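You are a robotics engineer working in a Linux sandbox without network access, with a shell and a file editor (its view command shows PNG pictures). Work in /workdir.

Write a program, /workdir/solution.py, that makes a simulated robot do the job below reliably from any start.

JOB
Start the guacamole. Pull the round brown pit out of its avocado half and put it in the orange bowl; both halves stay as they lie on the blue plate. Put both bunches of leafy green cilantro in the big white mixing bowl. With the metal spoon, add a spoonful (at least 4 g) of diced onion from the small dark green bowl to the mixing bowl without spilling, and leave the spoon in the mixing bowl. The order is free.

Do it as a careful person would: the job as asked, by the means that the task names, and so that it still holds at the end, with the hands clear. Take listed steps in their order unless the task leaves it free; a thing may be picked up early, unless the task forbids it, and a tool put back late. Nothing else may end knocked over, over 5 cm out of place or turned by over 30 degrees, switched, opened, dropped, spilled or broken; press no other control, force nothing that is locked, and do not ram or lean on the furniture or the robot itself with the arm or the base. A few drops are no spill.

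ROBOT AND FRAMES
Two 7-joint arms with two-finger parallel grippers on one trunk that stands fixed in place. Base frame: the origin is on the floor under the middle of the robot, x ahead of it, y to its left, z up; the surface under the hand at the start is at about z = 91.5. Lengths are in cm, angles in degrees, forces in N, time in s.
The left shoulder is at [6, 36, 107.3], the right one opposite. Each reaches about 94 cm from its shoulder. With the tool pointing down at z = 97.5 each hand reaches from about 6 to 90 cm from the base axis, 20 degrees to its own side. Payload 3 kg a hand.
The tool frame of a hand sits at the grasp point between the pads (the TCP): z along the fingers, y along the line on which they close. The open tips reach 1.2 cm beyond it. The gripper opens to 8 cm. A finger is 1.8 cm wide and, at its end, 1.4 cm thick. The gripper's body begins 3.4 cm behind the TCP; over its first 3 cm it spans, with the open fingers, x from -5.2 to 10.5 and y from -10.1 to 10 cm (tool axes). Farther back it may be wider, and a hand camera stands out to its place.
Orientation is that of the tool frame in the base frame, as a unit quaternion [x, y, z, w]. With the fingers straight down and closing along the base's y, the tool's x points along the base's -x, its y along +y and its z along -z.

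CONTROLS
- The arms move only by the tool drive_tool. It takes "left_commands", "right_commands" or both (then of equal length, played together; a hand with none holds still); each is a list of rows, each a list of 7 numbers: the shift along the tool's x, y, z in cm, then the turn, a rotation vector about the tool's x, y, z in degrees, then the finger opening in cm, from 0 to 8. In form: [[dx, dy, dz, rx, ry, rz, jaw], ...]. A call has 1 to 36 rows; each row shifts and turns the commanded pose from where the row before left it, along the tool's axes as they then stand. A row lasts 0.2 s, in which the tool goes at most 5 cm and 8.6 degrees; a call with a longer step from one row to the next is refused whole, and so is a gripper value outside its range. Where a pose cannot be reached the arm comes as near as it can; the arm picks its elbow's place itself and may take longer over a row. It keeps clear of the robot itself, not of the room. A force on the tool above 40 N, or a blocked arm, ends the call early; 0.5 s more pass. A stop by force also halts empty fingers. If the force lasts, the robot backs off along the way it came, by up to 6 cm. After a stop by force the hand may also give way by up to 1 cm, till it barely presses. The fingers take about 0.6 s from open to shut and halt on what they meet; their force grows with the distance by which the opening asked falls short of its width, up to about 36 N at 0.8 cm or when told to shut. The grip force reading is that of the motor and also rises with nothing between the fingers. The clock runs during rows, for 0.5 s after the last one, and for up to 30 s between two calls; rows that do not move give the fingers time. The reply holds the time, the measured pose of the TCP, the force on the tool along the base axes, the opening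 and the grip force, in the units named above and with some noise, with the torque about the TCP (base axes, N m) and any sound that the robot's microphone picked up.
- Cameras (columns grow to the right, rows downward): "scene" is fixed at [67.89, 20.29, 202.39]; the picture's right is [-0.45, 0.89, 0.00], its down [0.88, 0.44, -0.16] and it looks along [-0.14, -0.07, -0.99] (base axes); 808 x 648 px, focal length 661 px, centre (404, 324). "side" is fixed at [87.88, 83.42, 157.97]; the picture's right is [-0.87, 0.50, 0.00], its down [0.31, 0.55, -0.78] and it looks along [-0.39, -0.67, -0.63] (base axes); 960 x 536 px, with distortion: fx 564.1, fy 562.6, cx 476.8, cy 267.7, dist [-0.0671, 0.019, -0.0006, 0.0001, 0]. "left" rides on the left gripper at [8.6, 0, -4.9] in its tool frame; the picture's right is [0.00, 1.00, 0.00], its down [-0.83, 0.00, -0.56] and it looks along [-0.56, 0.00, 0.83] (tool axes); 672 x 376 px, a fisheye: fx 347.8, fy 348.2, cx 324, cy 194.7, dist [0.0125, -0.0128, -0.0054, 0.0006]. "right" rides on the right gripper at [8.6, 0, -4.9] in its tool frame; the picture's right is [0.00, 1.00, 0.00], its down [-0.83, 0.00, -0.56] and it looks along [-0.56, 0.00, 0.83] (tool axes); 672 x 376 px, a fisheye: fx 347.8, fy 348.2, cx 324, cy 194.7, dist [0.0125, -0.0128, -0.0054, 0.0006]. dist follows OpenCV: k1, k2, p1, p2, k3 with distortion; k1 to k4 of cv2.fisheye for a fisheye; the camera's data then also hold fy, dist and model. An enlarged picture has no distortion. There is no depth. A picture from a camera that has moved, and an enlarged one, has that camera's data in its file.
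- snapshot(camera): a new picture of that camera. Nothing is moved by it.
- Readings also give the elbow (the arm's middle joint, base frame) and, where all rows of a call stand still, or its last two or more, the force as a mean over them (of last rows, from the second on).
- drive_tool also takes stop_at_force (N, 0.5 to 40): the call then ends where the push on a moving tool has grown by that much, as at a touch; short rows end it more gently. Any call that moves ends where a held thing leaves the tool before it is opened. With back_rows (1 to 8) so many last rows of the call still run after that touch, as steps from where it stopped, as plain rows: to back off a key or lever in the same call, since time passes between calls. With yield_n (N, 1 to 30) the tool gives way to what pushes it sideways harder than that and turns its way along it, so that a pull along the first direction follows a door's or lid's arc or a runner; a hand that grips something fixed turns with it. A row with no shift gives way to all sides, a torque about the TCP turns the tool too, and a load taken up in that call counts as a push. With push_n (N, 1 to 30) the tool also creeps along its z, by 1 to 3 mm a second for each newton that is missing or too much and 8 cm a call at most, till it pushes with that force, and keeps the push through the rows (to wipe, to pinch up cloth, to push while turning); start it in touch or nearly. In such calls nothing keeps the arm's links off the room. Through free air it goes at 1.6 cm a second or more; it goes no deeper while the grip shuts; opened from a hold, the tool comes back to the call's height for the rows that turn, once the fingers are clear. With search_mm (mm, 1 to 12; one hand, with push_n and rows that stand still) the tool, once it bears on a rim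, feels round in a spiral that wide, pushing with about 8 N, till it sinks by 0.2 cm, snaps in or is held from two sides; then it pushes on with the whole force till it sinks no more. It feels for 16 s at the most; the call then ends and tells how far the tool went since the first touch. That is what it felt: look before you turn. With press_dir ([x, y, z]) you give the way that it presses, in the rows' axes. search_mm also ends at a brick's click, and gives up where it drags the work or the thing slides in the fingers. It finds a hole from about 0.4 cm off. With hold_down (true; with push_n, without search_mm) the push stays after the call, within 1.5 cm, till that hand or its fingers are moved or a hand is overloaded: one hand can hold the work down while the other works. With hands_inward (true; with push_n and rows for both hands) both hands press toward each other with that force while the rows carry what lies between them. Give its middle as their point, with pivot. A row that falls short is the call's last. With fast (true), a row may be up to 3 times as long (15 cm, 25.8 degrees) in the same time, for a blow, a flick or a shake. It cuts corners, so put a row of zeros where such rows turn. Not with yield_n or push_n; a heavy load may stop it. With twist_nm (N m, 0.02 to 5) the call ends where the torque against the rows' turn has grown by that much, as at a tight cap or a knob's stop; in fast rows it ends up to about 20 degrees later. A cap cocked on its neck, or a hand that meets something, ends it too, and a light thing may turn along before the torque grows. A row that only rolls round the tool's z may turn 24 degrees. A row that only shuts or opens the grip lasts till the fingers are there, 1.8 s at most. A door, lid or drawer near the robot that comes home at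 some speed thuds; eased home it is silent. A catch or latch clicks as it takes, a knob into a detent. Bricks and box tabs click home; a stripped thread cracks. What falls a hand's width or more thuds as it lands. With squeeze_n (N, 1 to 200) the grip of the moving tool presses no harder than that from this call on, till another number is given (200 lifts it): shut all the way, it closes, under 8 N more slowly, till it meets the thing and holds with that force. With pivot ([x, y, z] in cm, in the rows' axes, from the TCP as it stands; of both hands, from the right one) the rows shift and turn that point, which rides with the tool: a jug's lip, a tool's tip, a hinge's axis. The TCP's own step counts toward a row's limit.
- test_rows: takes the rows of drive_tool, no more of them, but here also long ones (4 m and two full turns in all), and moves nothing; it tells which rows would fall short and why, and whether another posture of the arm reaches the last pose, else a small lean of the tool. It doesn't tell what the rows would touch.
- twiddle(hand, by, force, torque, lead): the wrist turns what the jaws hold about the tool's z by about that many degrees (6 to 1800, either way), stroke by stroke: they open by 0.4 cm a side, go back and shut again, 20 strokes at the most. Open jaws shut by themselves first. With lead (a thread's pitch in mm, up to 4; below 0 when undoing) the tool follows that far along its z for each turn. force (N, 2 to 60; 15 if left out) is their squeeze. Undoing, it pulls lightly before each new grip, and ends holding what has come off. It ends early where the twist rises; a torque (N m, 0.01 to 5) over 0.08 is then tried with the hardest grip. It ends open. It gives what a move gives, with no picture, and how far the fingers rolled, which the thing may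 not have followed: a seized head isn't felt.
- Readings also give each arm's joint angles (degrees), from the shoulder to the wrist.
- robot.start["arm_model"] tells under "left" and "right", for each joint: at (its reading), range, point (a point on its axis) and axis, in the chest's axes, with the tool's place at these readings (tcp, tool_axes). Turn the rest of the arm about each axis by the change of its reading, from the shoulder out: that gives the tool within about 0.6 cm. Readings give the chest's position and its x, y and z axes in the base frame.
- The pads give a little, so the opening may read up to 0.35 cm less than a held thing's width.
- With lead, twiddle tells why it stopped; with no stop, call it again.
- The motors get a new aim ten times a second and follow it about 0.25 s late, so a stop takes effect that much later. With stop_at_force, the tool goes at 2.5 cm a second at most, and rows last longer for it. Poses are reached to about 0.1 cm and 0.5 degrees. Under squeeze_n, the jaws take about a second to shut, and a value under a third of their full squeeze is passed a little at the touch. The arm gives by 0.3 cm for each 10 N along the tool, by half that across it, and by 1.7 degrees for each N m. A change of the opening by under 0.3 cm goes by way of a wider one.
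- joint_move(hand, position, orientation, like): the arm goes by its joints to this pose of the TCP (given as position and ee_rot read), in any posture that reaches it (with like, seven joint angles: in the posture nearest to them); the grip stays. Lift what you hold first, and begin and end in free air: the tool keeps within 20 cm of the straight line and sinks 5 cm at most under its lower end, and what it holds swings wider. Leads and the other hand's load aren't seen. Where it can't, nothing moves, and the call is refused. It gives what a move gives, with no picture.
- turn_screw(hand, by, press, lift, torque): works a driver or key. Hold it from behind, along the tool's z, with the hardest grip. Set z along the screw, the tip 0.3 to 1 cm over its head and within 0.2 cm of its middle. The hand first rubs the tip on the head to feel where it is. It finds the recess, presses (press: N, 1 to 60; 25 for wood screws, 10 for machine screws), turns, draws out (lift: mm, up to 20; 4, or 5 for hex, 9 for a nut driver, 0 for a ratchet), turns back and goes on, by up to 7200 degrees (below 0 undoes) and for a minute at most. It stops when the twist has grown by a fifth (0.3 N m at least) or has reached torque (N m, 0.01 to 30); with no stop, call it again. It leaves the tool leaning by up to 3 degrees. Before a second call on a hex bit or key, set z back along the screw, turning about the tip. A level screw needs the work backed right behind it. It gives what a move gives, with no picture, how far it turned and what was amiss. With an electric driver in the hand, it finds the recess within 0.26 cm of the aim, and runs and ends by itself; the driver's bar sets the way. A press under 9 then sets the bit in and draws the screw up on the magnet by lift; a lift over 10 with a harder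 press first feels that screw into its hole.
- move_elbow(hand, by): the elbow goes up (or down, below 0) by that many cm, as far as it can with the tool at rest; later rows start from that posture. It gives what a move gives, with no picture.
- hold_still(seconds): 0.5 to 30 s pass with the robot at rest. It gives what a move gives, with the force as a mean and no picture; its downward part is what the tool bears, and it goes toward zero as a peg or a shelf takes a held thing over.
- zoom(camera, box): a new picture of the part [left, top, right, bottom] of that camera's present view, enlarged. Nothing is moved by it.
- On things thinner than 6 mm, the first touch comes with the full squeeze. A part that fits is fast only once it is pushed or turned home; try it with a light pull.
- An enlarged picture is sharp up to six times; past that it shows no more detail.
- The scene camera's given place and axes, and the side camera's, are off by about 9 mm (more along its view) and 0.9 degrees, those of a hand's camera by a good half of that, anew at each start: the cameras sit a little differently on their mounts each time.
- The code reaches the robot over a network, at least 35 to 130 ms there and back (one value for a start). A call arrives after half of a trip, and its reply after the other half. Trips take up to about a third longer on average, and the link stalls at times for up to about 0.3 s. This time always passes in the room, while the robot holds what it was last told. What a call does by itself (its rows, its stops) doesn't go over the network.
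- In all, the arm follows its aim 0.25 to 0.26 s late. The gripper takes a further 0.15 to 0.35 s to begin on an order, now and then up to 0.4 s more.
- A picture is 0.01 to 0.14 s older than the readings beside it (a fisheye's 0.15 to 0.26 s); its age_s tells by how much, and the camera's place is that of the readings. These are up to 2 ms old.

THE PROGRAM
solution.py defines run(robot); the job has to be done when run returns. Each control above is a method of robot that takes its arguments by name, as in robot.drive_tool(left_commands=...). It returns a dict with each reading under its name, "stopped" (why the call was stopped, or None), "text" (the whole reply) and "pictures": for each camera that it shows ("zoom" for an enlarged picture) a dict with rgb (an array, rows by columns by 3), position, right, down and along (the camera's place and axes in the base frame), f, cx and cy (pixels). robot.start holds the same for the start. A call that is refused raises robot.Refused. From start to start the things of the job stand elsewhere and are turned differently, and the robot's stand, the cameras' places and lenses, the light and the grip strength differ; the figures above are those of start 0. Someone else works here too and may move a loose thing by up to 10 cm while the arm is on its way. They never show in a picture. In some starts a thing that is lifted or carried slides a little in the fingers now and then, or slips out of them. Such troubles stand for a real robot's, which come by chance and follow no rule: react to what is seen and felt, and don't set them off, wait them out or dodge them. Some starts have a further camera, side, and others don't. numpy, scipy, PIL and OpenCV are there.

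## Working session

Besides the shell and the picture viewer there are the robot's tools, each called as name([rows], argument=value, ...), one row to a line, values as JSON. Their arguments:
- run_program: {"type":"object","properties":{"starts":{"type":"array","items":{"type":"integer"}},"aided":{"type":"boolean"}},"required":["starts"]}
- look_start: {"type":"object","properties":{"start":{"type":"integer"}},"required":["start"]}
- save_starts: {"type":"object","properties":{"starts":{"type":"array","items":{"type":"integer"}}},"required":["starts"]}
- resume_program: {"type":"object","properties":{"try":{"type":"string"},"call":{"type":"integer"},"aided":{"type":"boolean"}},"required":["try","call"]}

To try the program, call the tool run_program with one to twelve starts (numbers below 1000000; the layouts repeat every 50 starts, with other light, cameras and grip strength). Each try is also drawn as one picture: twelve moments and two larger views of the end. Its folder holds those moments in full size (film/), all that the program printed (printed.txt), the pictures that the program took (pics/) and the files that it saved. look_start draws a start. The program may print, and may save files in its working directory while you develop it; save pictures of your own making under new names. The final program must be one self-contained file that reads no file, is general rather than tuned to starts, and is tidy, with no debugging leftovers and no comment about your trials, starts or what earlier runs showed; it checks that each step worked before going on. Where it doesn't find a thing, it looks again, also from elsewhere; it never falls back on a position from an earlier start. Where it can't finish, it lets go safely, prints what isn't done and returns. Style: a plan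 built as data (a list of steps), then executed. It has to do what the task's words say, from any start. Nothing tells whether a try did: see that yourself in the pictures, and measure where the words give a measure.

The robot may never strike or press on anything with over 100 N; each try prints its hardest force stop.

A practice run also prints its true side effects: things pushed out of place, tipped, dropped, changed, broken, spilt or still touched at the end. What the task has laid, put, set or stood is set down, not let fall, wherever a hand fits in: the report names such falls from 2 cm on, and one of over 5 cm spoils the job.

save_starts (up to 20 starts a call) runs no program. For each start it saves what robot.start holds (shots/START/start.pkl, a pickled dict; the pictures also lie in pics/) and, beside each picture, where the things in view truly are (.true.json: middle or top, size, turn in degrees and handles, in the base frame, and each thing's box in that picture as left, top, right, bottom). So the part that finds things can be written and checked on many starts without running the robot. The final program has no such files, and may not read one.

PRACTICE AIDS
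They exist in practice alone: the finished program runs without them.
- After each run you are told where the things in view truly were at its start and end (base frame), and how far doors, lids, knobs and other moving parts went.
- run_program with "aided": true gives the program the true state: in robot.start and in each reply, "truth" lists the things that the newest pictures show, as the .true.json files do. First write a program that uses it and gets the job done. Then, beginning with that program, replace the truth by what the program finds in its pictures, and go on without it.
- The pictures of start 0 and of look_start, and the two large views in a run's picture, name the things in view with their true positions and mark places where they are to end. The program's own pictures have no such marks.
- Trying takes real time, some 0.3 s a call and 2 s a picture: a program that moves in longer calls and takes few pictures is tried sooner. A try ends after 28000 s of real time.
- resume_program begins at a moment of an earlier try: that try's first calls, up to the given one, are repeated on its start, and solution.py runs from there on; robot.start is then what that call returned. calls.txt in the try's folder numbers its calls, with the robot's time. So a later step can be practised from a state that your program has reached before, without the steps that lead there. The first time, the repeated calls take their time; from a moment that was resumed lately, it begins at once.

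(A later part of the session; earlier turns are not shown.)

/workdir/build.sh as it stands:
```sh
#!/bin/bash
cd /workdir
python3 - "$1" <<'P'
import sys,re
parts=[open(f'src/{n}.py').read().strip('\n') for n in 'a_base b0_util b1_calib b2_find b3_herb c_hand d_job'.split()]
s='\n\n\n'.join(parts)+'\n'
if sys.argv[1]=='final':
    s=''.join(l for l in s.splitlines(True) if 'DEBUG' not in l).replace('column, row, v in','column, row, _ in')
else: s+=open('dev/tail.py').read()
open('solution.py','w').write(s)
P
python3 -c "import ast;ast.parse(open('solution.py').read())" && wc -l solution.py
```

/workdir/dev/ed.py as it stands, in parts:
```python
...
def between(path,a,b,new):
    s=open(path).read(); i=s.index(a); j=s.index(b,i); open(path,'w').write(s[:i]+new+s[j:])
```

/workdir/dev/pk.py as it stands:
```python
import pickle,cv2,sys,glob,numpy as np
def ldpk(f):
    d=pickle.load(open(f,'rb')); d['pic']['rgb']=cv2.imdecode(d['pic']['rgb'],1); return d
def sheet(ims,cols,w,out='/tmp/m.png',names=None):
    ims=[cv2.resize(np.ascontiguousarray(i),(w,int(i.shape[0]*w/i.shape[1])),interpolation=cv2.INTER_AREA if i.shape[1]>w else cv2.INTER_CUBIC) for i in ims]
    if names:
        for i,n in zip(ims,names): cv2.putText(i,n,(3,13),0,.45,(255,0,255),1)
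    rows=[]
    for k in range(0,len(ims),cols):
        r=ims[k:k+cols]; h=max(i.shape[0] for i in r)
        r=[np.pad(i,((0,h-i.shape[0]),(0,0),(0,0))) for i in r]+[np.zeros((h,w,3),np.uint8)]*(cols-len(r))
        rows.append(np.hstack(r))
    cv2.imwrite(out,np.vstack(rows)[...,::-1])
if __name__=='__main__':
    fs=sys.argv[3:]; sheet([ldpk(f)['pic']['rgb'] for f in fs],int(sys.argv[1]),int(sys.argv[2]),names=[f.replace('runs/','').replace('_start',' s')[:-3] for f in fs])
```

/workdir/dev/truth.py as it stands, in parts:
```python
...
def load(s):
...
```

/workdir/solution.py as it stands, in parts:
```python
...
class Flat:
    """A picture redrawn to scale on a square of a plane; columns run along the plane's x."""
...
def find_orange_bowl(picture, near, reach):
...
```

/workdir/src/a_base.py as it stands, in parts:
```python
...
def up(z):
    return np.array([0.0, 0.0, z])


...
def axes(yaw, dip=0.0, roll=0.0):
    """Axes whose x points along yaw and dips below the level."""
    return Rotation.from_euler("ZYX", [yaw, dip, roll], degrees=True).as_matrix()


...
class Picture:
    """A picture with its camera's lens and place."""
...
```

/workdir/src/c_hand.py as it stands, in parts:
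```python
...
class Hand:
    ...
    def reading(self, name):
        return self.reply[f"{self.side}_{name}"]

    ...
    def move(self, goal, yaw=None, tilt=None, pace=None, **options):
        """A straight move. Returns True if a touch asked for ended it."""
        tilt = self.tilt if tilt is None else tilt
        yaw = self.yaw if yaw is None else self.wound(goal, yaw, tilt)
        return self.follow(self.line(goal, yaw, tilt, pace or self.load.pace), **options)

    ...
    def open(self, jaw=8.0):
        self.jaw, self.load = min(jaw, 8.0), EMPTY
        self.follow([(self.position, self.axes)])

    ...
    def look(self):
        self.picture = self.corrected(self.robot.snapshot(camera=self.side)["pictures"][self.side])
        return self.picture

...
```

View /tmp/m.png

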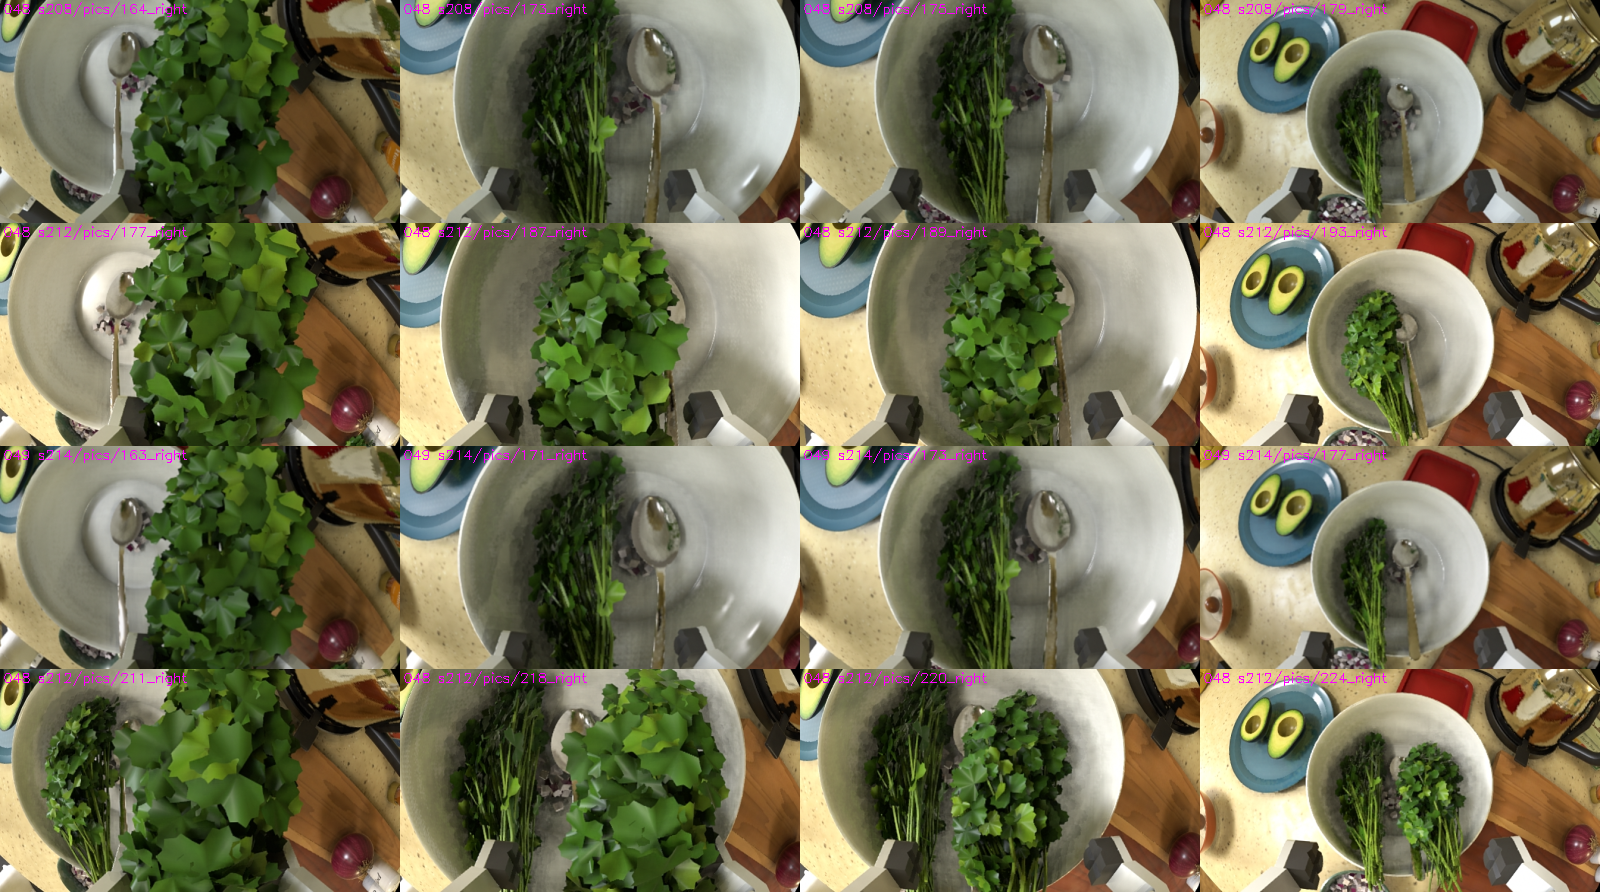

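```bash
cd /workdir && cp solution.py /tmp/final_048.py && cp -r src /tmp/src_048 && cat dev/exp.sh; echo ----; cat dev/ed.py; echo ----; cat dev/s.sh; echo ---; cat dev/sum.py; echo ---; cat dev/e_tr.py | head -40; echo; sed -n 168,190p runs/048_start212/calls.txt | tr '\n' ';'; echo; sed -n 158,168p runs/048_start212/calls.txt | tr '\n' ';'
```

```text
#!/bin/bash
# dev/exp.sh RUN EXPFILE : solution.py = program + experiment, with the mounts of that run
cd /workdir; ./build.sh >/dev/null
python3 - "$1" >> solution.py <<'P'
import sys,glob,pickle
M={}
for f in sorted(glob.glob(f'/workdir/runs/{sys.argv[1]}/v*.pk')):
    d=pickle.load(open(f,'rb'))
    if d['mount'] is not None and d['cam'] in('left','right'): M[d['cam']]=[float(v) for v in d['mount']]
print('MOUNTS =',M)
print('''
def resumed(robot):
    robot = _Rec(robot); robot.start = dict(robot.start)
    robot.start.setdefault("arm_model", {s: {"point": [[6, 36 * k, 0]]} for s, k in (("left", 1), ("right", -1))})
    robot.start.setdefault("chest position", [0, 0, 107.3])
    job = Job(robot)
    for h in job.hands:
        if h.side in MOUNTS: h.mount = np.array(MOUNTS[h.side])
        h.jaw = min(8.0, h.width)
    return job
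''')
P
cat "$2" >> solution.py
----

H='/workdir/src/c_hand.py'; J='/workdir/src/d_job.py'; F='/workdir/src/b2_find.py'; B='/workdir/src/b3_herb.py'; A='/workdir/src/a_base.py'
def sub(path, old, new, count=1):
    s=open(path).read()
    assert s.count(old)>=1, (path, old)
    open(path,'w').write(s.replace(old,new) if count==0 else s.replace(old,new,count))
def between(path,a,b,new):
    s=open(path).read(); i=s.index(a); j=s.index(b,i); open(path,'w').write(s[:i]+new+s[j:])
----
#!/bin/bash
# dev/s.sh RUN FROM TO : compact log between two call numbers
python3 /workdir/dev/sum.py "$1" '.' 260 | awk -v a=$2 -v b=$3 '/^#/{n=substr($1,2)+0} n>=a && n<=b' | sed -E 's/travel<approach</TA</; s/<take_spoon|<add_onion|<take_bunch|<put_bunch|hold_spoon_over<|descend_on_spoon<|move<//g; s/ F \[-?[01]\.[0-9], -?[01]\.[0-9], -?[01]\.[0-9]\]//; s/^(#[0-9]+) [0-9.]+/\1/; s/stopped in row [0-9]+ (left|right) hand://' | cut -c1-150
---
import sys,re,glob
# compact view of a run's log: python3 dev/sum.py RUN_DIR [regex] [width]
pat=sys.argv[2] if len(sys.argv)>2 else '.'; w=int(sys.argv[3]) if len(sys.argv)>3 else 170
for r in sorted(glob.glob('/workdir/runs/'+sys.argv[1])):
    print('==',r.split('/')[-1])
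    last=''
    for l in open(r+'/log.txt'):
        m=re.match(r'#(\d+) (v\d+)',l)
        if m: last=m.group(2); continue
        l=re.sub(r'np\.(float|int)\d+','',l); l=l.replace('Found(centre=array','').replace('array','').replace('    NOTE',' '+last)
        l=re.sub(r'stopped in row (\d+) \(\w+ hand\): the force on the tool changed.*',r'TOUCH',l)
        l=re.sub(r'(\d\.\d\d)\d+',r'\1',l); l=re.sub(r' +',' ',l); l=l.replace('[ ','[').replace('(','').replace(')','').rstrip()
        if re.search(pat,l): print(l[:w])
---
def tr(job, tag, shot=True):
    r = job.robot.r.snapshot(camera="side")
    T = r['truth']; T = T['things'] if isinstance(T, dict) else T
    h = job.hand
    b = min([t for t in T if t['name']=='cilantro bunch'], key=lambda t: apart(t['centre'], h.position))
    m = [t for t in T if t['name']=='mixing bowl'][0]
    print(tag, 'hand', h.position, 'tilt %.0f yaw %.0f'%(h.tilt,h.yaw), 'w', h.width, 'F', h.reading('force'), '| bunch', b['centre'], 'tilt', b['tilt'], 'yaw', b['yaw'], b['foot_top_z'], 'bowl', m['centre'][:2])
    if shot:
        cx,cy=Picture(r['pictures']['side']).project(np.array(m['centre'])+up(6))
        z = job.robot.r.zoom(camera="side", box=[int(cx-110),int(cy-80),int(cx+110),int(cy+80)])
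        cv2.imwrite(f'e_{tag}.png', z['pictures']['zoom']['rgb'][...,::-1])

168 383.4 s snapshot;169 387.0 s drive_tool;170 387.9 s drive_tool;171 388.0 s snapshot;172 388.7 s drive_tool;173 393.3 s drive_tool;174 396.2 s drive_tool;175 397.0 s drive_tool;176 399.7 s drive_tool;177 404.7 s drive_tool;178 404.7 s snapshot;179 406.9 s drive_tool;180 411.0 s drive_tool;181 412.3 s drive_tool;182 413.1 s drive_tool;183 414.2 s drive_tool;184 415.4 s drive_tool;185 415.4 s snapshot;186 417.4 s drive_tool;187 417.4 s snapshot;188 419.6 s drive_tool;189 421.9 s drive_tool;190 422.0 s snapshot;
158 346.2 s snapshot;159 348.2 s drive_tool;160 348.9 s drive_tool;161 351.3 s drive_tool;162 351.3 s snapshot;163 358.9 s drive_tool;164 358.9 s snapshot;165 379.7 s drive_tool;166 379.7 s snapshot;167 383.4 s drive_tool;168 383.4 s snapshot;
```

```bash
cd /workdir && for r in 047_start179 047_start180 047_start186; do echo $r; grep -E 'put_bunch|release_bunch' runs/$r/log.txt | sed -E 's/\[ *-?[0-9]+ +-?[0-9]+ +-?[0-9]+ +-?[0-9]+ +-?[0-9]+ +-?[0-9]+ +-?[0-9]+\]//' | grep -vE 'travel|approach|v[0-9]+ ' | cut -c1-130; done; python3 - <<'E'
import json,glob
f=sorted(glob.glob('/workdir/shots/900/**/*.true.json',recursive=True))
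print(f)
for g in f:
    d=json.load(open(g))
    T=d['things'] if isinstance(d,dict) else d
    for t in T:
        if t['name'] in('cilantro bunch','mixing bowl'): print(t)
E
```

```text
047_start179
#184 437.9 move<lower<put_bunch [ 72.93  11.22 100.97] w 4.76 F [0.1, -0.2, 1.1]  stopped in row 21 (right hand): the force on the
#185 439.2 move<lower<put_bunch [ 72.93  11.21 100.98] w 4.76 F [0.1, -0.4, 1.2]  stopped in row 4 (right hand): the force on the 
#186 440.0 move<put_bunch [ 72.93  11.27 100.97] w 4.76 F [1.2, 1.4, 1.5]   
#187 441.1 open<release_bunch<put_bunch [ 72.91  11.27 100.84] w 7.98 F [0.4, 0.1, 0.4]   
#188 442.3 move<release_bunch<put_bunch [ 72.67  11.2  101.96] w 7.98 F [-0.6, -0.2, -0.6]   
#190 444.4 move<release_bunch<put_bunch [ 72.2   10.82 104.29] w 7.98 F [-0.5, 0.6, 0.3]   
#192 446.5 move<release_bunch<put_bunch [ 71.32  10.3  108.47] w 7.98 F [-0.8, 0.0, 0.5]   
#213 511.1 move<lower<put_bunch [ 76.06   6.28 102.32] w 4.69 F [1.1, 1.6, 1.0]  stopped in row 18 (right hand): the force on the 
#214 512.5 move<lower<put_bunch [ 76.15   6.26 102.28] w 4.69 F [0.7, 0.3, 1.0]  stopped in row 4 (right hand): the force on the t
#215 513.4 move<put_bunch [ 76.13   6.28 102.27] w 4.69 F [-0.2, -0.1, -0.2]   
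#216 514.6 open<release_bunch<put_bunch [ 76.13   6.28 102.26] w 7.95 F [0.5, -1.2, -0.2]   
#217 515.8 move<release_bunch<put_bunch [ 75.92   6.09 103.35] w 7.95 F [0.0, -0.2, -0.8]   
#219 517.9 move<release_bunch<put_bunch [ 75.45   5.84 105.62] w 7.95 F [-0.3, 0.0, 0.4]   
#221 519.9 move<release_bunch<put_bunch [ 74.64   5.32 109.89] w 7.95 F [1.5, 0.2, 0.1]   
047_start180
#133 288.0 move<lower<put_bunch [ 73.11  15.88 101.56] w 4.67 F [0.8, -1.1, 0.3]  stopped in row 20 (right hand): the force on the
#134 289.3 move<lower<put_bunch [ 73.11  15.9  101.59] w 4.67 F [-0.1, -0.2, 0.1]  stopped in row 3 (right hand): the force on the
#135 290.0 move<put_bunch [ 73.09  15.86 101.51] w 4.67 F [-1.2, -1.3, 1.3]   
#136 291.2 open<release_bunch<put_bunch [ 73.13  15.95 101.51] w 7.99 F [-0.2, 0.3, 0.6]   
#137 292.4 move<release_bunch<put_bunch [ 72.73  15.75 102.55] w 7.99 F [-0.9, 0.2, -0.7]   
#139 294.4 move<release_bunch<put_bunch [ 72.21  15.34 104.92] w 7.99 F [0.8, -0.1, 0.2]   
#141 296.5 move<release_bunch<put_bunch [ 71.25  14.51 108.91] w 7.99 F [-0.2, -0.3, 0.5]   
#162 359.6 move<lower<put_bunch [ 77.02  11.2  103.58] w 4.74 F [-0.4, -0.2, 0.2]  stopped in row 16 (right hand): the force on th
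#163 360.4 move<ease_stems_off_rim<put_bunch [ 76.98  11.17 103.88] w 4.66 F [0.3, -0.5, 0.3]   
#164 362.6 move<ease_stems_off_rim<put_bunch [ 77.81  11.87 104.01] w 4.66 F [-0.5, 0.3, -0.5]   
#165 364.5 move<lower<ease_stems_off_rim<put_bunch [ 77.92  11.76 103.08] w 4.66 F [0.3, -0.3, -0.5]  stopped in row 6 (right hand
#166 366.1 move<lower<put_bunch [ 77.91  11.92 102.88] w 4.66 F [0.0, 1.1, 0.5]  stopped in row 5 (right hand): the force on the t
#167 366.9 move<put_bunch [ 77.88  11.92 102.93] w 4.66 F [-0.7, 0.3, 1.8]   
#168 368.1 open<release_bunch<put_bunch [ 77.89  11.86 102.82] w 7.98 F [0.0, 0.4, 0.1]   
#169 369.2 move<release_bunch<put_bunch [ 77.59  11.65 103.9 ] w 7.98 F [-0.7, -0.6, 0.2]   
#171 371.3 move<release_bunch<put_bunch [ 76.93  11.19 106.1 ] w 7.98 F [0.0, -0.6, 0.5]   
#173 373.4 move<release_bunch<put_bunch [ 75.87  10.39 110.16] w 7.98 F [0.3, -0.3, 0.1]   
047_start186
#139 306.6 move<lower<put_bunch [ 67.67  10.31 102.01] w 4.85 F [-0.3, 0.5, 0.1]  stopped in row 18 (right hand): the force on the
#140 308.1 move<lower<put_bunch [ 67.68  10.32 102.  ] w 4.81 F [1.2, 0.0, -0.6]  stopped in row 5 (right hand): the force on the 
#141 308.8 move<put_bunch [ 67.67  10.34 102.  ] w 4.81 F [-0.8, -0.2, 2.8]   
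#142 310.0 open<release_bunch<put_bunch [ 67.65  10.28 101.88] w 8.0 F [-0.5, -0.2, 0.8]   
#143 311.2 move<release_bunch<put_bunch [ 67.63  10.29 103.07] w 8.0 F [0.9, 0.4, 0.0]   
#145 313.2 move<release_bunch<put_bunch [ 67.51  10.16 105.43] w 8.0 F [-0.3, 0.1, -0.8]   
#147 315.3 move<release_bunch<put_bunch [ 67.3   10.01 109.77] w 8.0 F [0.0, 0.2, 0.0]   
#167 378.7 move<lower<put_bunch [ 71.25   5.38 102.36] w 4.82 F [-0.8, -0.5, -0.5]  stopped in row 18 (right hand): the force on t
#168 380.4 move<lower<put_bunch [ 71.25   5.34 102.04] w 4.86 F [-0.1, -0.7, -0.1]  stopped in row 6 (right hand): the force on th
#169 381.2 move<put_bunch [ 71.25   5.35 102.02] w 4.82 F [-0.7, 1.1, 1.3]   
#170 382.8 open<release_bunch<put_bunch [ 71.27   5.36 101.97] w 8.0 F [0.2, -0.5, -0.3]   
#171 383.9 move<release_bunch<put_bunch [ 71.21   5.34 103.17] w 8.0 F [-0.2, -0.4, 0.4]   
#173 386.0 move<release_bunch<put_bunch [ 71.07   5.25 105.58] w 8.0 F [0.5, -1.0, -0.3]   
#175 388.0 move<release_bunch<put_bunch [ 70.81   5.07 109.81] w 8.0 F [0.5, -0.5, -0.3]   
['/workdir/shots/900/pics/000_left.true.json', '/workdir/shots/900/pics/000_right.true.json', '/workdir/shots/900/pics/000_scene.true.json', '/workdir/shots/900/pics/000_side.true.json']
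{'name': 'cilantro bunch', 'centre': [69.8, -21.5, 96.7], 'size': [20.8, 7.4, 6.3], 'yaw': -180.0, 'tilt': 0, 'foot_top_z': [93.5, 99.8], 'box': [-18, 125, 42, 245]}
{'name': 'mixing bowl', 'centre': [77.0, 19.5, 96.3], 'size': [22.0, 22.0, 9.6], 'yaw': -180.0, 'tilt': 0, 'foot_top_z': [91.5, 101.1], 'box': [133, 168, 299, 313]}
{'name': 'cilantro bunch', 'centre': [69.1, -27.1, 97.3], 'size': [20.2, 5.6, 7.5], 'yaw': 180.0, 'tilt': 0, 'foot_top_z': [93.5, 101.0], 'box': [-32, 129, 14, 243]}
{'name': 'cilantro bunch', 'centre': [69.8, -21.5, 96.7], 'size': [20.8, 7.4, 6.3], 'yaw': -180.0, 'tilt': 0, 'foot_top_z': [93.5, 99.8], 'box': [211, 182, 288, 317]}
{'name': 'mixing bowl', 'centre': [77.0, 19.5, 96.3], 'size': [22.0, 22.0, 9.6], 'yaw': -180.0, 'tilt': 0, 'foot_top_z': [91.5, 101.1], 'box': [458, 229, 596, 355]}
{'name': 'cilantro bunch', 'centre': [69.1, -27.1, 97.3], 'size': [20.2, 5.6, 7.5], 'yaw': 180.0, 'tilt': 0, 'foot_top_z': [93.5, 101.0], 'box': [172, 184, 242, 319]}
{'name': 'cilantro bunch', 'centre': [69.8, -21.5, 96.7], 'size': [20.8, 7.4, 6.3], 'yaw': -180.0, 'tilt': 0, 'foot_top_z': [93.5, 99.8], 'box': [593, 451, 696, 575]}
{'name': 'mixing bowl', 'centre': [77.0, 19.5, 96.3], 'size': [22.0, 22.0, 9.6], 'yaw': -180.0, 'tilt': 0, 'foot_top_z': [91.5, 101.1], 'box': [423, 212, 560, 338]}
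{'name': 'cilantro bunch', 'centre': [69.1, -27.1, 97.3], 'size': [20.2, 5.6, 7.5], 'yaw': 180.0, 'tilt': 0, 'foot_top_z': [93.5, 101.0], 'box': [607, 481, 724, 609]}
{'name': 'cilantro bunch', 'centre': [69.8, -21.5, 96.7], 'size': [20.8, 7.4, 6.3], 'yaw': -180.0, 'tilt': 0, 'foot_top_z': [93.5, 99.8], 'box': [265, 169, 359, 212]}
{'name': 'mixing bowl', 'centre': [77.0, 19.5, 96.3], 'size': [22.0, 22.0, 9.6], 'yaw': -180.0, 'tilt': 0, 'foot_top_z': [91.5, 101.1], 'box': [262, 260, 398, 377]}
{'name': 'cilantro bunch', 'centre': [69.1, -27.1, 97.3], 'size': [20.2, 5.6, 7.5], 'yaw': 180.0, 'tilt': 0, 'foot_top_z': [93.5, 101.0], 'box': [263, 153, 355, 191]}
```

```bash
cd /workdir && cat > dev/e_rel.py <<'E'
def state(job, tag):
    r = job.robot.r.snapshot(camera="right")
    T = r['truth']; T = T['things'] if isinstance(T, dict) else T
    h = job.hand
    bs = [t for t in T if t['name']=='cilantro bunch']
    print(tag, 'hand', h.position, 'w', h.width, 'F', h.reading('force'), [(b['centre'], b['tilt'], b['yaw']) for b in bs])
    return Picture(r['pictures']['right'])
def likeness(before, after):
    height, width = before.rgb.shape[:2]
    old, new = [cv2.GaussianBlur(grey, (0, 0), 2) - cv2.GaussianBlur(grey, (0, 0), 12)
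                for grey in (np.float32(before.rgb[..., 1]), np.float32(after.rgb[..., 1]))]
    top, bottom, left, right = height // 5, 4 * height // 5, 2 * width // 5, 3 * width // 5
    old, new = old[top:bottom, left:right], new[top - 8:bottom + 8, left - 8:right + 8]
    return round(float(cv2.matchTemplate(new, old, cv2.TM_CCOEFF_NORMED).max()),2)
def run(robot):
    job = resumed(robot); hand = job.hand = job.hands[1]
    a = state(job, 'held')
    hand.open()
    spot, back = hand.position, up(0.7) - 1.7 * hand.axes[:, 2]
    b = state(job, 'open'); print('   like', likeness(a, b)); a = b
    for part in (0.5, 1.0, 1.5, 2.2, 3.3):
        hand.move(spot + part * back, pace=0.6)
        b = state(job, part); print('   like', likeness(a, b)); a = b
E
dev/exp.sh 047_start179 dev/e_rel.py; grep -n 'snapshot' runs/049_start214/calls.txt | tail -14 | tr '\n' ';'; echo; grep -n 'snapshot' runs/048_start208/calls.txt | tail -14 | tr '\n' ';'
```

```text
125:125 296.0 s snapshot;128:128 300.7 s snapshot;135:135 317.2 s snapshot;142:142 329.6 s snapshot;144:144 331.7 s snapshot;148:148 337.2 s snapshot;150:150 345.0 s snapshot;152:152 367.7 s snapshot;154:154 371.5 s snapshot;157:157 376.0 s snapshot;164:164 393.1 s snapshot;177:177 412.8 s snapshot;179:179 414.9 s snapshot;182:182 419.6 s snapshot;
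126:126 286.0 s snapshot;129:129 290.9 s snapshot;136:136 307.6 s snapshot;144:144 320.6 s snapshot;146:146 322.8 s snapshot;150:150 328.4 s snapshot;152:152 336.1 s snapshot;154:154 358.2 s snapshot;156:156 361.9 s snapshot;159:159 366.9 s snapshot;166:166 385.0 s snapshot;173:173 395.9 s snapshot;175:175 398.1 s snapshot;178:178 402.8 s snapshot;
```

resume_program(try="048_start212", call=182, aided=true)

```text
start 212: the program ran to its end; ended at 422 s after 13 calls; force stops 0; side effects: cilantro bunch was let fall 3 cm into its place; picture: runs/050_start212/film.png
truly, at the start (base frame, cm): avocado pit middle [77.0, 30.2, 95.3], turned 180.0 degrees; serving bowl middle [51.8, 41.6, 94.3], turned 27.0 degrees; cilantro bunch middle [69.8, -31.5, 96.7], turned 180.0 degrees; mixing bowl middle [77.0, 9.5, 96.3], turned 180.0 degrees; cilantro bunch middle [69.1, -37.1, 97.3], turned 180.0 degrees; spoon middle [45.4, 13.8, 92.4], turned -107.0 degrees; onion prep bowl middle [59.5, 7.0, 94.0], turned 180.0 degrees; cutting board middle [72.3, -29.0, 92.5], turned -179.0 degrees; red onion middle [82.5, -24.7, 96.8], turned -160.0 degrees; lime half middle [65.4, -42.8, 94.8], turned -140.0 degrees; pepper shaker middle [83.6, -35.3, 98.0], turned -95.0 degrees; unpitted avocado flesh middle [75.8, 30.0, 93.6], turned -172.0 degrees; lime half middle [71.8, -43.4, 94.8], turned 180.0 degrees; avocado skin middle [75.8, 30.0, 93.5], turned -172.0 degrees; salt shaker middle [80.6, -41.2, 98.0], turned -95.0 degrees; pitted avocado flesh middle [75.9, 38.0, 93.6], turned 12.0 degrees
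truly, at the end (base frame, cm): avocado pit middle [51.9, 41.5, 94.1], turned 180.0 degrees; serving bowl middle [51.8, 41.6, 94.3], turned 27.0 degrees; cilantro bunch middle [72.3, 11.7, 97.2], turned -148.0 degrees; mixing bowl middle [77.0, 9.5, 96.3], turned 180.0 degrees; cilantro bunch middle [76.1, 5.6, 100.2], turned -166.0 degrees; spoon middle [74.8, 7.1, 97.4], turned 32.0 degrees; onion prep bowl middle [59.5, 7.0, 94.0], turned 180.0 degrees; kettle switch middle [90.7, -6.2, 95.3], turned to 0.0 degrees (shut 0.0, open 14.0); red tub lid middle [95.0, 11.5, 92.0], turned -172.0 degrees; kettle lid middle [101.7, -6.5, 111.0], turned to -0.0 degrees (shut 0.0, open 82.0); unpitted avocado flesh middle [76.0, 30.0, 93.6], turned -172.0 degrees; avocado skin middle [76.0, 30.0, 93.5], turned -172.0 degrees; electric kettle middle [99.9, -9.6, 102.5], turned -120.0 degrees; red onion middle [82.5, -24.7, 96.8], turned -160.0 degrees; kettle base middle [101.8, -6.2, 92.6], turned -120.0 degrees; blue plate middle [76.0, 34.0, 92.5], turned 180.0 degrees
truly, parts that move: kettle switch turns from 0 (shut) to 14 (open) degrees: 0 at the start, 0 to 0 on the way, 0 at the end; kettle lid turns from 0 (shut) to 82 (open) degrees: -0 at the start, -0 to -0 on the way, -0 at the end
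held hand [ 76.57   6.1  102.6 ] w 4.51 F [0.8, 0.6, 1.5] [([74.2, 11.1, 99.8], 31, -152.0), ([76.1, 5.9, 102.2], 28, -158.0)]
open hand [ 76.57   6.1  102.6 ] w 7.99 F [-0.3, -0.9, -0.8] [([72.3, 11.7, 97.3], 100, -149.0), ([76.9, 4.4, 102.0], 31, -158.0)]
   like 0.15
0.5 hand [ 76.34   5.96 103.76] w 7.99 F [-0.4, -1.2, 0.0] [([72.3, 11.7, 97.3], 100, -149.0), ([76.7, 4.3, 103.2], 31, -160.0)]
   like 0.81
1.0 hand [ 76.11   5.83 104.91] w 7.99 F [0.6, -0.1, 0.1] [([72.3, 11.7, 97.2], 101, -148.0), ([76.1, 5.6, 100.2], 58, -166.0)]
   like 0.15
1.5 hand [ 75.88   5.69 106.07] w 7.99 F [0.0, -0.2, -0.2] [([72.3, 11.7, 97.2], 101, -148.0), ([76.1, 5.6, 100.2], 58, -166.0)]
   like 0.38
2.2 hand [ 75.56   5.5  107.69] w 7.99 F [-0.8, 0.4, -0.6] [([72.3, 11.7, 97.2], 101, -148.0), ([76.1, 5.6, 100.2], 58, -166.0)]
   like 0.27
3.3 hand [ 75.05   5.2  110.24] w 7.99 F [-0.1, 0.1, -0.1] [([72.3, 11.7, 97.2], 101, -148.0), ([76.1, 5.6, 100.2], 58, -166.0)]
   like 0.12
```

```bash
cd /workdir && python3 - <<'E'
exec(open('dev/ed.py').read())
between(J,'    def release_bunch(self):','    def bunches_are_in_bowl',
'''    def bunch_comes_along(self, step):
        """Draws the open fingers off by a few steps, but no farther once the bunch follows."""
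        hand = self.hand
        after = hand.look()
        for _ in range(3):
            hand.move(hand.position + step, pace=0.6)
            before, after = after, hand.look()
            if rides_along(before, after):
                return True
        return False

    def release_bunch(self):
        """Opens the fingers and draws them off, a little aside if the bunch comes along."""
        hand = self.hand
        hand.open()
        spot, step = hand.position, up(0.35) - 0.85 * hand.axes[:, 2]
        for aside in (1.5, -1.5, 0):
            if not self.bunch_comes_along(step):
                break
            hand.move(spot, pace=0.5, stop_at_force=3)
            hand.move(spot + aside * hand.axes[:, 1], pace=0.3, stop_at_force=3)
        hand.move(spot + 6.6 * step, pace=1.2)

''')
E
cat > dev/e_rel2.py <<'E'
_ra = rides_along
def rides_along(before, after):
    height, width = before.rgb.shape[:2]
    old, new = [cv2.GaussianBlur(grey, (0, 0), 2) - cv2.GaussianBlur(grey, (0, 0), 12)
                for grey in (np.float32(before.rgb[..., 1]), np.float32(after.rgb[..., 1]))]
    top, bottom, left, right = height // 5, 4 * height // 5, 2 * width // 5, 3 * width // 5
    old, new = old[top:bottom, left:right], new[top - 8:bottom + 8, left - 8:right + 8]
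    h = JOB.hand
    print('like', round(float(cv2.matchTemplate(new, old, cv2.TM_CCOEFF_NORMED).max()),2), h.position, [(b['centre'], b['tilt']) for b in JOB.robot.T.get('cilantro bunch', [])])
    return _ra(before, after)
def run(robot):
    global JOB
    JOB = job = resumed(robot); hand = job.hand = job.hands[1]
    job.release_bunch()
E
dev/exp.sh 047_start179 dev/e_rel2.py; sed -n 165,177p runs/049_start214/calls.txt | tr '\n' ';'; sed -n 136,142p runs/049_start214/calls.txt | tr '\n' ';'
```

```text
165 395.3 s drive_tool;166 398.7 s drive_tool;167 399.5 s drive_tool;168 401.7 s drive_tool;169 403.6 s drive_tool;170 404.4 s drive_tool;171 407.0 s drive_tool;172 408.2 s drive_tool;173 409.4 s drive_tool;174 410.2 s drive_tool;175 411.4 s drive_tool;176 412.6 s drive_tool;177 412.8 s snapshot;136 320.0 s drive_tool;137 324.6 s drive_tool;138 326.1 s drive_tool;139 326.9 s drive_tool;140 328.3 s drive_tool;141 329.5 s drive_tool;142 329.6 s snapshot;
```

resume_program(try="048_start212", call=182, aided=true)

```text
start 212: the program ran to its end; ended at 425 s after 14 calls; force stops 0; side effects: none; picture: runs/051_start212/film.png
truly, at the start (base frame, cm): avocado pit middle [77.0, 30.2, 95.3], turned 180.0 degrees; serving bowl middle [51.8, 41.6, 94.3], turned 27.0 degrees; cilantro bunch middle [69.8, -31.5, 96.7], turned 180.0 degrees; mixing bowl middle [77.0, 9.5, 96.3], turned 180.0 degrees; cilantro bunch middle [69.1, -37.1, 97.3], turned 180.0 degrees; spoon middle [45.4, 13.8, 92.4], turned -107.0 degrees; onion prep bowl middle [59.5, 7.0, 94.0], turned 180.0 degrees; cutting board middle [72.3, -29.0, 92.5], turned -179.0 degrees; red onion middle [82.5, -24.7, 96.8], turned -160.0 degrees; lime half middle [65.4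, -42.8, 94.8], turned -140.0 degrees; pepper shaker middle [83.6, -35.3, 98.0], turned -95.0 degrees; unpitted avocado flesh middle [75.8, 30.0, 93.6], turned -172.0 degrees; lime half middle [71.8, -43.4, 94.8], turned 180.0 degrees; avocado skin middle [75.8, 30.0, 93.5], turned -172.0 degrees; salt shaker middle [80.6, -41.2, 98.0], turned -95.0 degrees; pitted avocado flesh middle [75.9, 38.0, 93.6], turned 12.0 degrees
truly, at the end (base frame, cm): avocado pit middle [51.9, 41.5, 94.1], turned 180.0 degrees; serving bowl middle [51.8, 41.6, 94.3], turned 27.0 degrees; cilantro bunch middle [72.3, 12.1, 97.4], turned -152.0 degrees; mixing bowl middle [77.0, 9.5, 96.3], turned 180.0 degrees; cilantro bunch middle [76.3, 5.2, 100.3], turned -166.0 degrees; spoon middle [74.8, 6.9, 97.4], turned 34.0 degrees; onion prep bowl middle [59.5, 7.0, 94.0], turned 180.0 degrees; kettle switch middle [90.7, -6.2, 95.3], turned to 0.0 degrees (shut 0.0, open 14.0); red tub lid middle [95.0, 11.5, 92.0], turned -172.0 degrees; kettle lid middle [101.7, -6.5, 111.0], turned to -0.0 degrees (shut 0.0, open 82.0); unpitted avocado flesh middle [76.0, 30.0, 93.6], turned -172.0 degrees; avocado skin middle [76.0, 30.0, 93.5], turned -172.0 degrees; electric kettle middle [99.9, -9.6, 102.5], turned -120.0 degrees; red onion middle [82.5, -24.7, 96.8], turned -160.0 degrees; blue plate middle [76.0, 34.0, 92.5], turned 180.0 degrees; kettle base middle [101.8, -6.2, 92.6], turned -120.0 degrees
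truly, parts that move: kettle switch turns from 0 (shut) to 14 (open) degrees: 0 at the start, 0 to 0 on the way, 0 at the end; kettle lid turns from 0 (shut) to 82 (open) degrees: -0 at the start, -0 to -0 on the way, -0 at the end
like 0.77 [ 76.34   5.96 103.76] [([72.3, 12.1, 97.4], 97), ([76.7, 4.4, 103.1], 31)]
like 0.21 [ 77.13   4.69 103.76] [([72.3, 12.1, 97.4], 97), ([76.3, 5.2, 100.3], 50)]
like 0.36 [ 76.9    4.55 104.91] [([72.3, 12.1, 97.4], 97), ([76.3, 5.2, 100.3], 50)]
like 0.4 [ 76.67   4.41 106.07] [([72.3, 12.1, 97.4], 97), ([76.3, 5.2, 100.3], 50)]
```

```bash
cd /workdir && cat > dev/e_rel3.py <<'E'
def state(job, tag):
    r = job.robot.r.snapshot(camera="right")
    T = r['truth']; T = T['things'] if isinstance(T, dict) else T
    h = job.hand
    print(tag, 'hand', h.position, 'w', h.width, 'F', h.reading('force'), [(b['centre'], b['tilt'], b['yaw']) for b in T if b['name'] in ('cilantro bunch','spoon')])
E
cat dev/e_rel2.py | sed 's/^    job.release_bunch()/    state(job, "held"); job.release_bunch(); state(job, "end")/' >> dev/e_rel3.py; dev/exp.sh 047_start179 dev/e_rel3.py
```

```text
(no output)
```

resume_program(try="049_start214", call=139, aided=true)

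```text
start 214: the program ran to its end; ended at 335 s after 11 calls; force stops 0; side effects: none; picture: runs/052_start214/film.png
truly, at the start (base frame, cm): avocado pit middle [72.0, 35.2, 95.3], turned 180.0 degrees; serving bowl middle [46.1, 42.1, 94.3], turned 134.0 degrees; cilantro bunch middle [64.8, -26.5, 96.7], turned 180.0 degrees; mixing bowl middle [72.0, 14.5, 96.3], turned 180.0 degrees; cilantro bunch middle [64.1, -32.1, 97.3], turned 180.0 degrees; spoon middle [44.0, 18.0, 92.4], turned -90.0 degrees; onion prep bowl middle [54.5, 12.0, 94.0], turned 180.0 degrees; red onion middle [77.5, -19.7, 96.8], turned -160.0 degrees; cutting board middle [67.3, -24.0, 92.5], turned -179.0 degrees; unpitted avocado flesh middle [70.8, 35.0, 93.6], turned -172.0 degrees; avocado skin middle [70.8, 35.0, 93.5], turned -172.0 degrees; pepper shaker middle [78.6, -30.3, 98.0], turned -95.0 degrees; pitted avocado flesh middle [70.9, 43.0, 93.6], turned 12.0 degrees; lime half middle [60.4, -37.8, 94.8], turned -140.0 degrees; avocado skin middle [70.9, 43.0, 93.5], turned 12.0 degrees; blue plate middle [71.0, 39.0, 92.5], turned 180.0 degrees
truly, at the end (base frame, cm): avocado pit middle [46.1, 42.0, 94.1], turned -180.0 degrees; serving bowl middle [46.1, 42.1, 94.3], turned 134.0 degrees; cilantro bunch middle [67.1, 16.7, 97.3], turned -148.0 degrees; mixing bowl middle [72.0, 14.5, 96.3], turned 180.0 degrees; cilantro bunch middle [64.3, -32.5, 97.3], turned -179.0 degrees; spoon middle [70.0, 11.9, 97.3], turned 34.0 degrees; onion prep bowl middle [54.5, 12.0, 94.0], turned 180.0 degrees; unpitted avocado flesh middle [70.8, 35.0, 93.6], turned -172.0 degrees; avocado skin middle [70.8, 35.0, 93.5], turned -172.0 degrees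; kettle switch middle [85.7, -1.2, 95.3], turned to 0.0 degrees (shut 0.0, open 14.0); red tub lid middle [90.0, 16.5, 92.0], turned -172.0 degrees; blue plate middle [71.0, 39.0, 92.5], turned 180.0 degrees; pitted avocado flesh middle [70.9, 43.0, 93.6], turned 12.0 degrees; avocado skin middle [70.9, 43.0, 93.5], turned 12.0 degrees; kettle lid middle [96.7, -1.5, 111.0], turned to -0.0 degrees (shut 0.0, open 82.0); electric kettle middle [94.9, -4.6, 102.5], turned -120.0 degrees
truly, parts that move: kettle switch turns from 0 (shut) to 14 (open) degrees: 0 at the start, 0 to 0 on the way, 0 at the end; kettle lid turns from 0 (shut) to 82 (open) degrees: -0 at the start, -0 to -0 on the way, -0 at the end; dishwasher start button slides from 0 (shut) to 2 (open) mm: -0 at the start, -0 to -0 on the way, -0 at the end
held hand [ 68.52  15.96 101.08] w 4.86 F [-0.2, 0.9, 1.6] [([69.6, 15.7, 100.1], 27, -153.0), ([64.3, -32.5, 97.3], 0, -179.0), ([69.6, 12.3, 97.4], 34, 38.0)]
like 0.39 [ 68.34  15.83 102.25] [([67.1, 16.7, 97.3], 97), ([64.3, -32.5, 97.3], 0)]
like 0.44 [ 68.17  15.7  103.42] [([67.1, 16.7, 97.3], 97), ([64.3, -32.5, 97.3], 0)]
like 0.49 [ 67.99  15.58 104.59] [([67.1, 16.7, 97.3], 97), ([64.3, -32.5, 97.3], 0)]
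end hand [ 67.36  15.11 108.81] w 7.99 F [-0.1, 0.0, 0.0] [([67.1, 16.7, 97.3], 97, -148.0), ([64.3, -32.5, 97.3], 0, -179.0), ([70.0, 11.9, 97.3], 33, 34.0)]
```

resume_program(try="049_start214", call=174, aided=true)

```text
start 214: the program ran to its end; ended at 419 s after 11 calls; force stops 0; side effects: none; picture: runs/053_start214/film.png
truly, at the start (base frame, cm): avocado pit middle [72.0, 35.2, 95.3], turned 180.0 degrees; serving bowl middle [46.1, 42.1, 94.3], turned 134.0 degrees; cilantro bunch middle [64.8, -26.5, 96.7], turned 180.0 degrees; mixing bowl middle [72.0, 14.5, 96.3], turned 180.0 degrees; cilantro bunch middle [64.1, -32.1, 97.3], turned 180.0 degrees; spoon middle [44.0, 18.0, 92.4], turned -90.0 degrees; onion prep bowl middle [54.5, 12.0, 94.0], turned 180.0 degrees; red onion middle [77.5, -19.7, 96.8], turned -160.0 degrees; cutting board middle [67.3, -24.0, 92.5], turned -179.0 degrees; unpitted avocado flesh middle [70.8, 35.0, 93.6], turned -172.0 degrees; avocado skin middle [70.8, 35.0, 93.5], turned -172.0 degrees; pepper shaker middle [78.6, -30.3, 98.0], turned -95.0 degrees; pitted avocado flesh middle [70.9, 43.0, 93.6], turned 12.0 degrees; lime half middle [60.4, -37.8, 94.8], turned -140.0 degrees; avocado skin middle [70.9, 43.0, 93.5], turned 12.0 degrees; blue plate middle [71.0, 39.0, 92.5], turned 180.0 degrees
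truly, at the end (base frame, cm): avocado pit middle [46.1, 42.0, 94.1], turned -180.0 degrees; serving bowl middle [46.1, 42.1, 94.3], turned 134.0 degrees; cilantro bunch middle [67.1, 16.7, 97.3], turned -147.0 degrees; mixing bowl middle [72.1, 14.5, 96.3], turned -180.0 degrees; cilantro bunch middle [73.9, 11.6, 100.5], turned -139.0 degrees; spoon middle [70.3, 12.1, 97.3], turned 35.0 degrees; onion prep bowl middle [54.5, 12.0, 94.0], turned 180.0 degrees; kettle switch middle [85.7, -1.2, 95.3], turned to 0.0 degrees (shut 0.0, open 14.0); red tub lid middle [90.0, 16.5, 92.0], turned -172.0 degrees; kettle lid middle [96.7, -1.5, 111.0], turned to -0.0 degrees (shut 0.0, open 82.0); unpitted avocado flesh middle [70.8, 35.0, 93.6], turned -172.0 degrees; avocado skin middle [70.8, 35.0, 93.5], turned -172.0 degrees; electric kettle middle [94.9, -4.6, 102.5], turned -120.0 degrees; kettle base middle [96.8, -1.2, 92.6], turned -120.0 degrees; blue plate middle [71.0, 39.0, 92.5], turned 180.0 degrees; red onion middle [77.5, -19.7, 96.8], turned -160.0 degrees
truly, parts that move: kettle switch turns from 0 (shut) to 14 (open) degrees: 0 at the start, 0 to 0 on the way, 0 at the end; kettle lid turns from 0 (shut) to 82 (open) degrees: -0 at the start, -0 to -0 on the way, -0 at the end; dishwasher start button slides from 0 (shut) to 2 (open) mm: -0 at the start, -0 to -0 on the way, -0 at the end
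held hand [ 73.58  12.32 103.18] w 4.69 F [0.1, 0.9, 1.9] [([67.1, 16.7, 97.3], 97, -147.0), ([73.4, 12.3, 103.0], 12, -154.0), ([70.3, 12.0, 97.3], 33, 35.0)]
like 0.13 [ 73.41  12.2  104.35] [([67.1, 16.7, 97.3], 97), ([73.9, 11.6, 100.5], 38)]
like 0.26 [ 73.24  12.08 105.53] [([67.1, 16.7, 97.3], 97), ([73.9, 11.6, 100.5], 38)]
like 0.22 [ 73.08  11.95 106.7 ] [([67.1, 16.7, 97.3], 97), ([73.9, 11.6, 100.5], 38)]
end hand [ 72.47  11.51 110.93] w 8.01 F [-0.3, -0.8, -1.0] [([67.1, 16.7, 97.3], 97, -147.0), ([73.9, 11.6, 100.5], 38, -139.0), ([70.3, 12.1, 97.3], 34, 35.0)]
```

```bash
cd /workdir && ./build.sh final && cat > /tmp/sp.py <<'E'
import sys,glob,json,numpy as np,cv2
sys.path.insert(0,'/workdir'); sys.path.insert(0,'/workdir/dev')
import solution as S
from pk import sheet
ims=[];names=[]
for run,c in (('048_start203',None),('048_start207',None),('049_start214',(44,18)),('049_start221',(49,17)),('049_start227',(43.4,13.7))):
    fs=sorted(glob.glob(f'runs/{run}/pics/*_scene.png'))[1:3]
    for f in fs:
        d=json.load(open(f[:-3]+'json')); d['rgb']=cv2.imread(f)[...,::-1].copy()
        p=S.Picture(d); fl=S.Flat(p,[50,20,92.7],26,6)
        ims.append(fl.rgb); names.append(run[9:]+' '+f.split('/')[-1][:3])
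sheet(ims,4,313,names=names)
E
python3 /tmp/sp.py
```

```text
1446 solution.py
```

View /tmp/m.png

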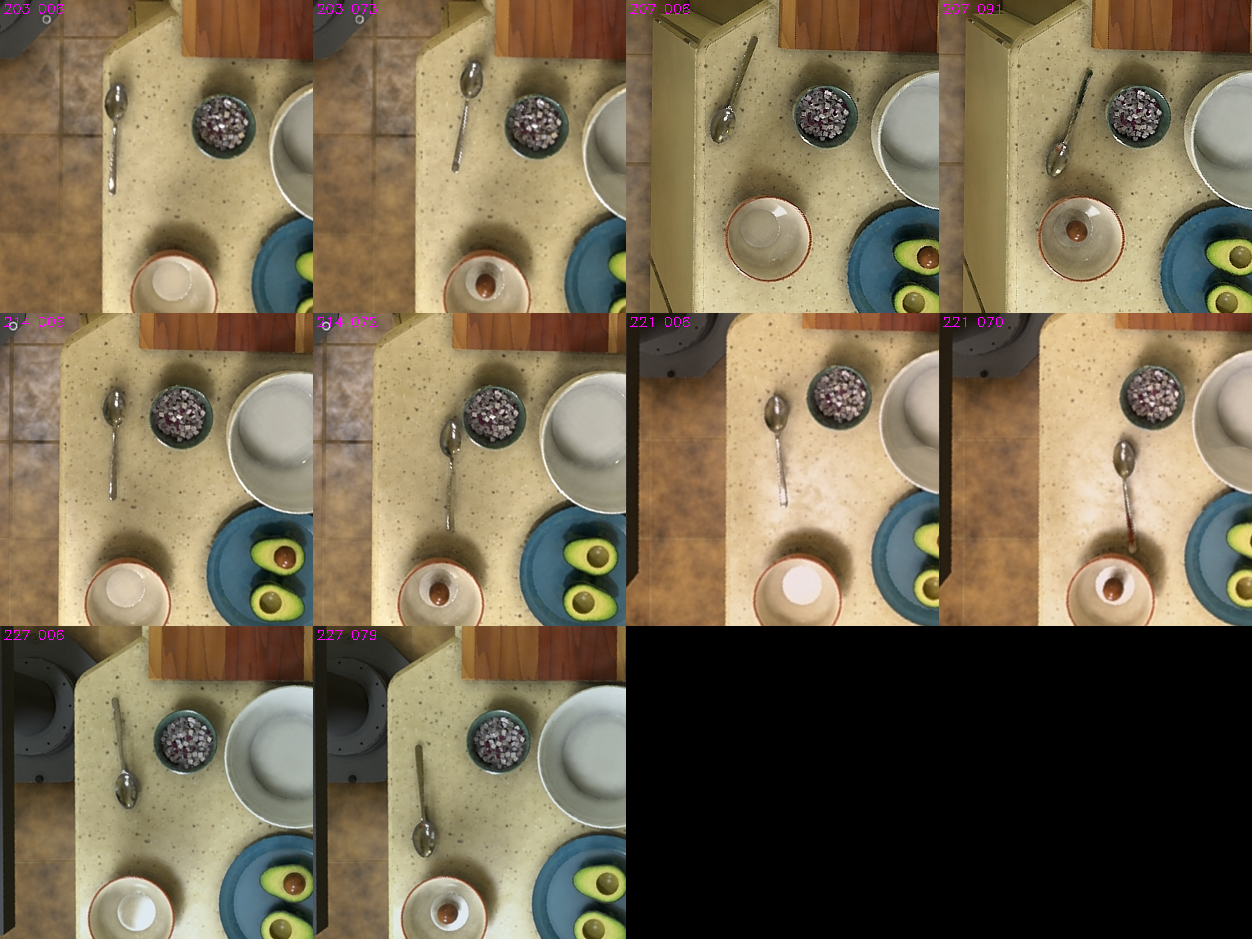

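```bash
cd /workdir && cat > /tmp/ob.py <<'E'
import sys,glob,json,numpy as np,cv2
sys.path.insert(0,'/workdir'); sys.path.insert(0,'/workdir/dev')
import solution as S
from pk import sheet
ims=[];names=[]
for n in '052_left 070_scene 073_left 077_left 082_left 100_left 107_left 152_scene'.split():
    f=f'runs/049_start221/pics/{n}.png'
    d=json.load(open(f[:-3]+'json')); d['rgb']=cv2.imread(f)[...,::-1].copy()
    p=S.Picture(d); fl=S.Flat(p,[53,29,95],20,8)
    ims.append(fl.rgb*fl.valid[...,None]); names.append(n)
    print(n,S.find_orange_bowl(p,np.array([53,39,91.5]),8))
sheet(ims,4,320,names=names)
E
python3 /tmp/ob.py
```

```text
052_left Found(centre=array([52.12412924, 38.89409617, 91.5       ]), yaw=0.0)
070_scene Found(centre=array([53.17705239, 39.57911435, 91.5       ]), yaw=0.0)
073_left Found(centre=array([52.37864718, 38.91113079, 91.5       ]), yaw=0.0)
077_left None
082_left Found(centre=array([52.09662922, 39.11195665, 91.5       ]), yaw=0.0)
100_left Found(centre=array([52.0198048 , 39.80634102, 91.5       ]), yaw=0.0)
107_left Found(centre=array([52.01465093, 39.83154351, 91.5       ]), yaw=0.0)
152_scene Found(centre=array([52.84351986, 40.88421581, 91.5       ]), yaw=0.0)
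```

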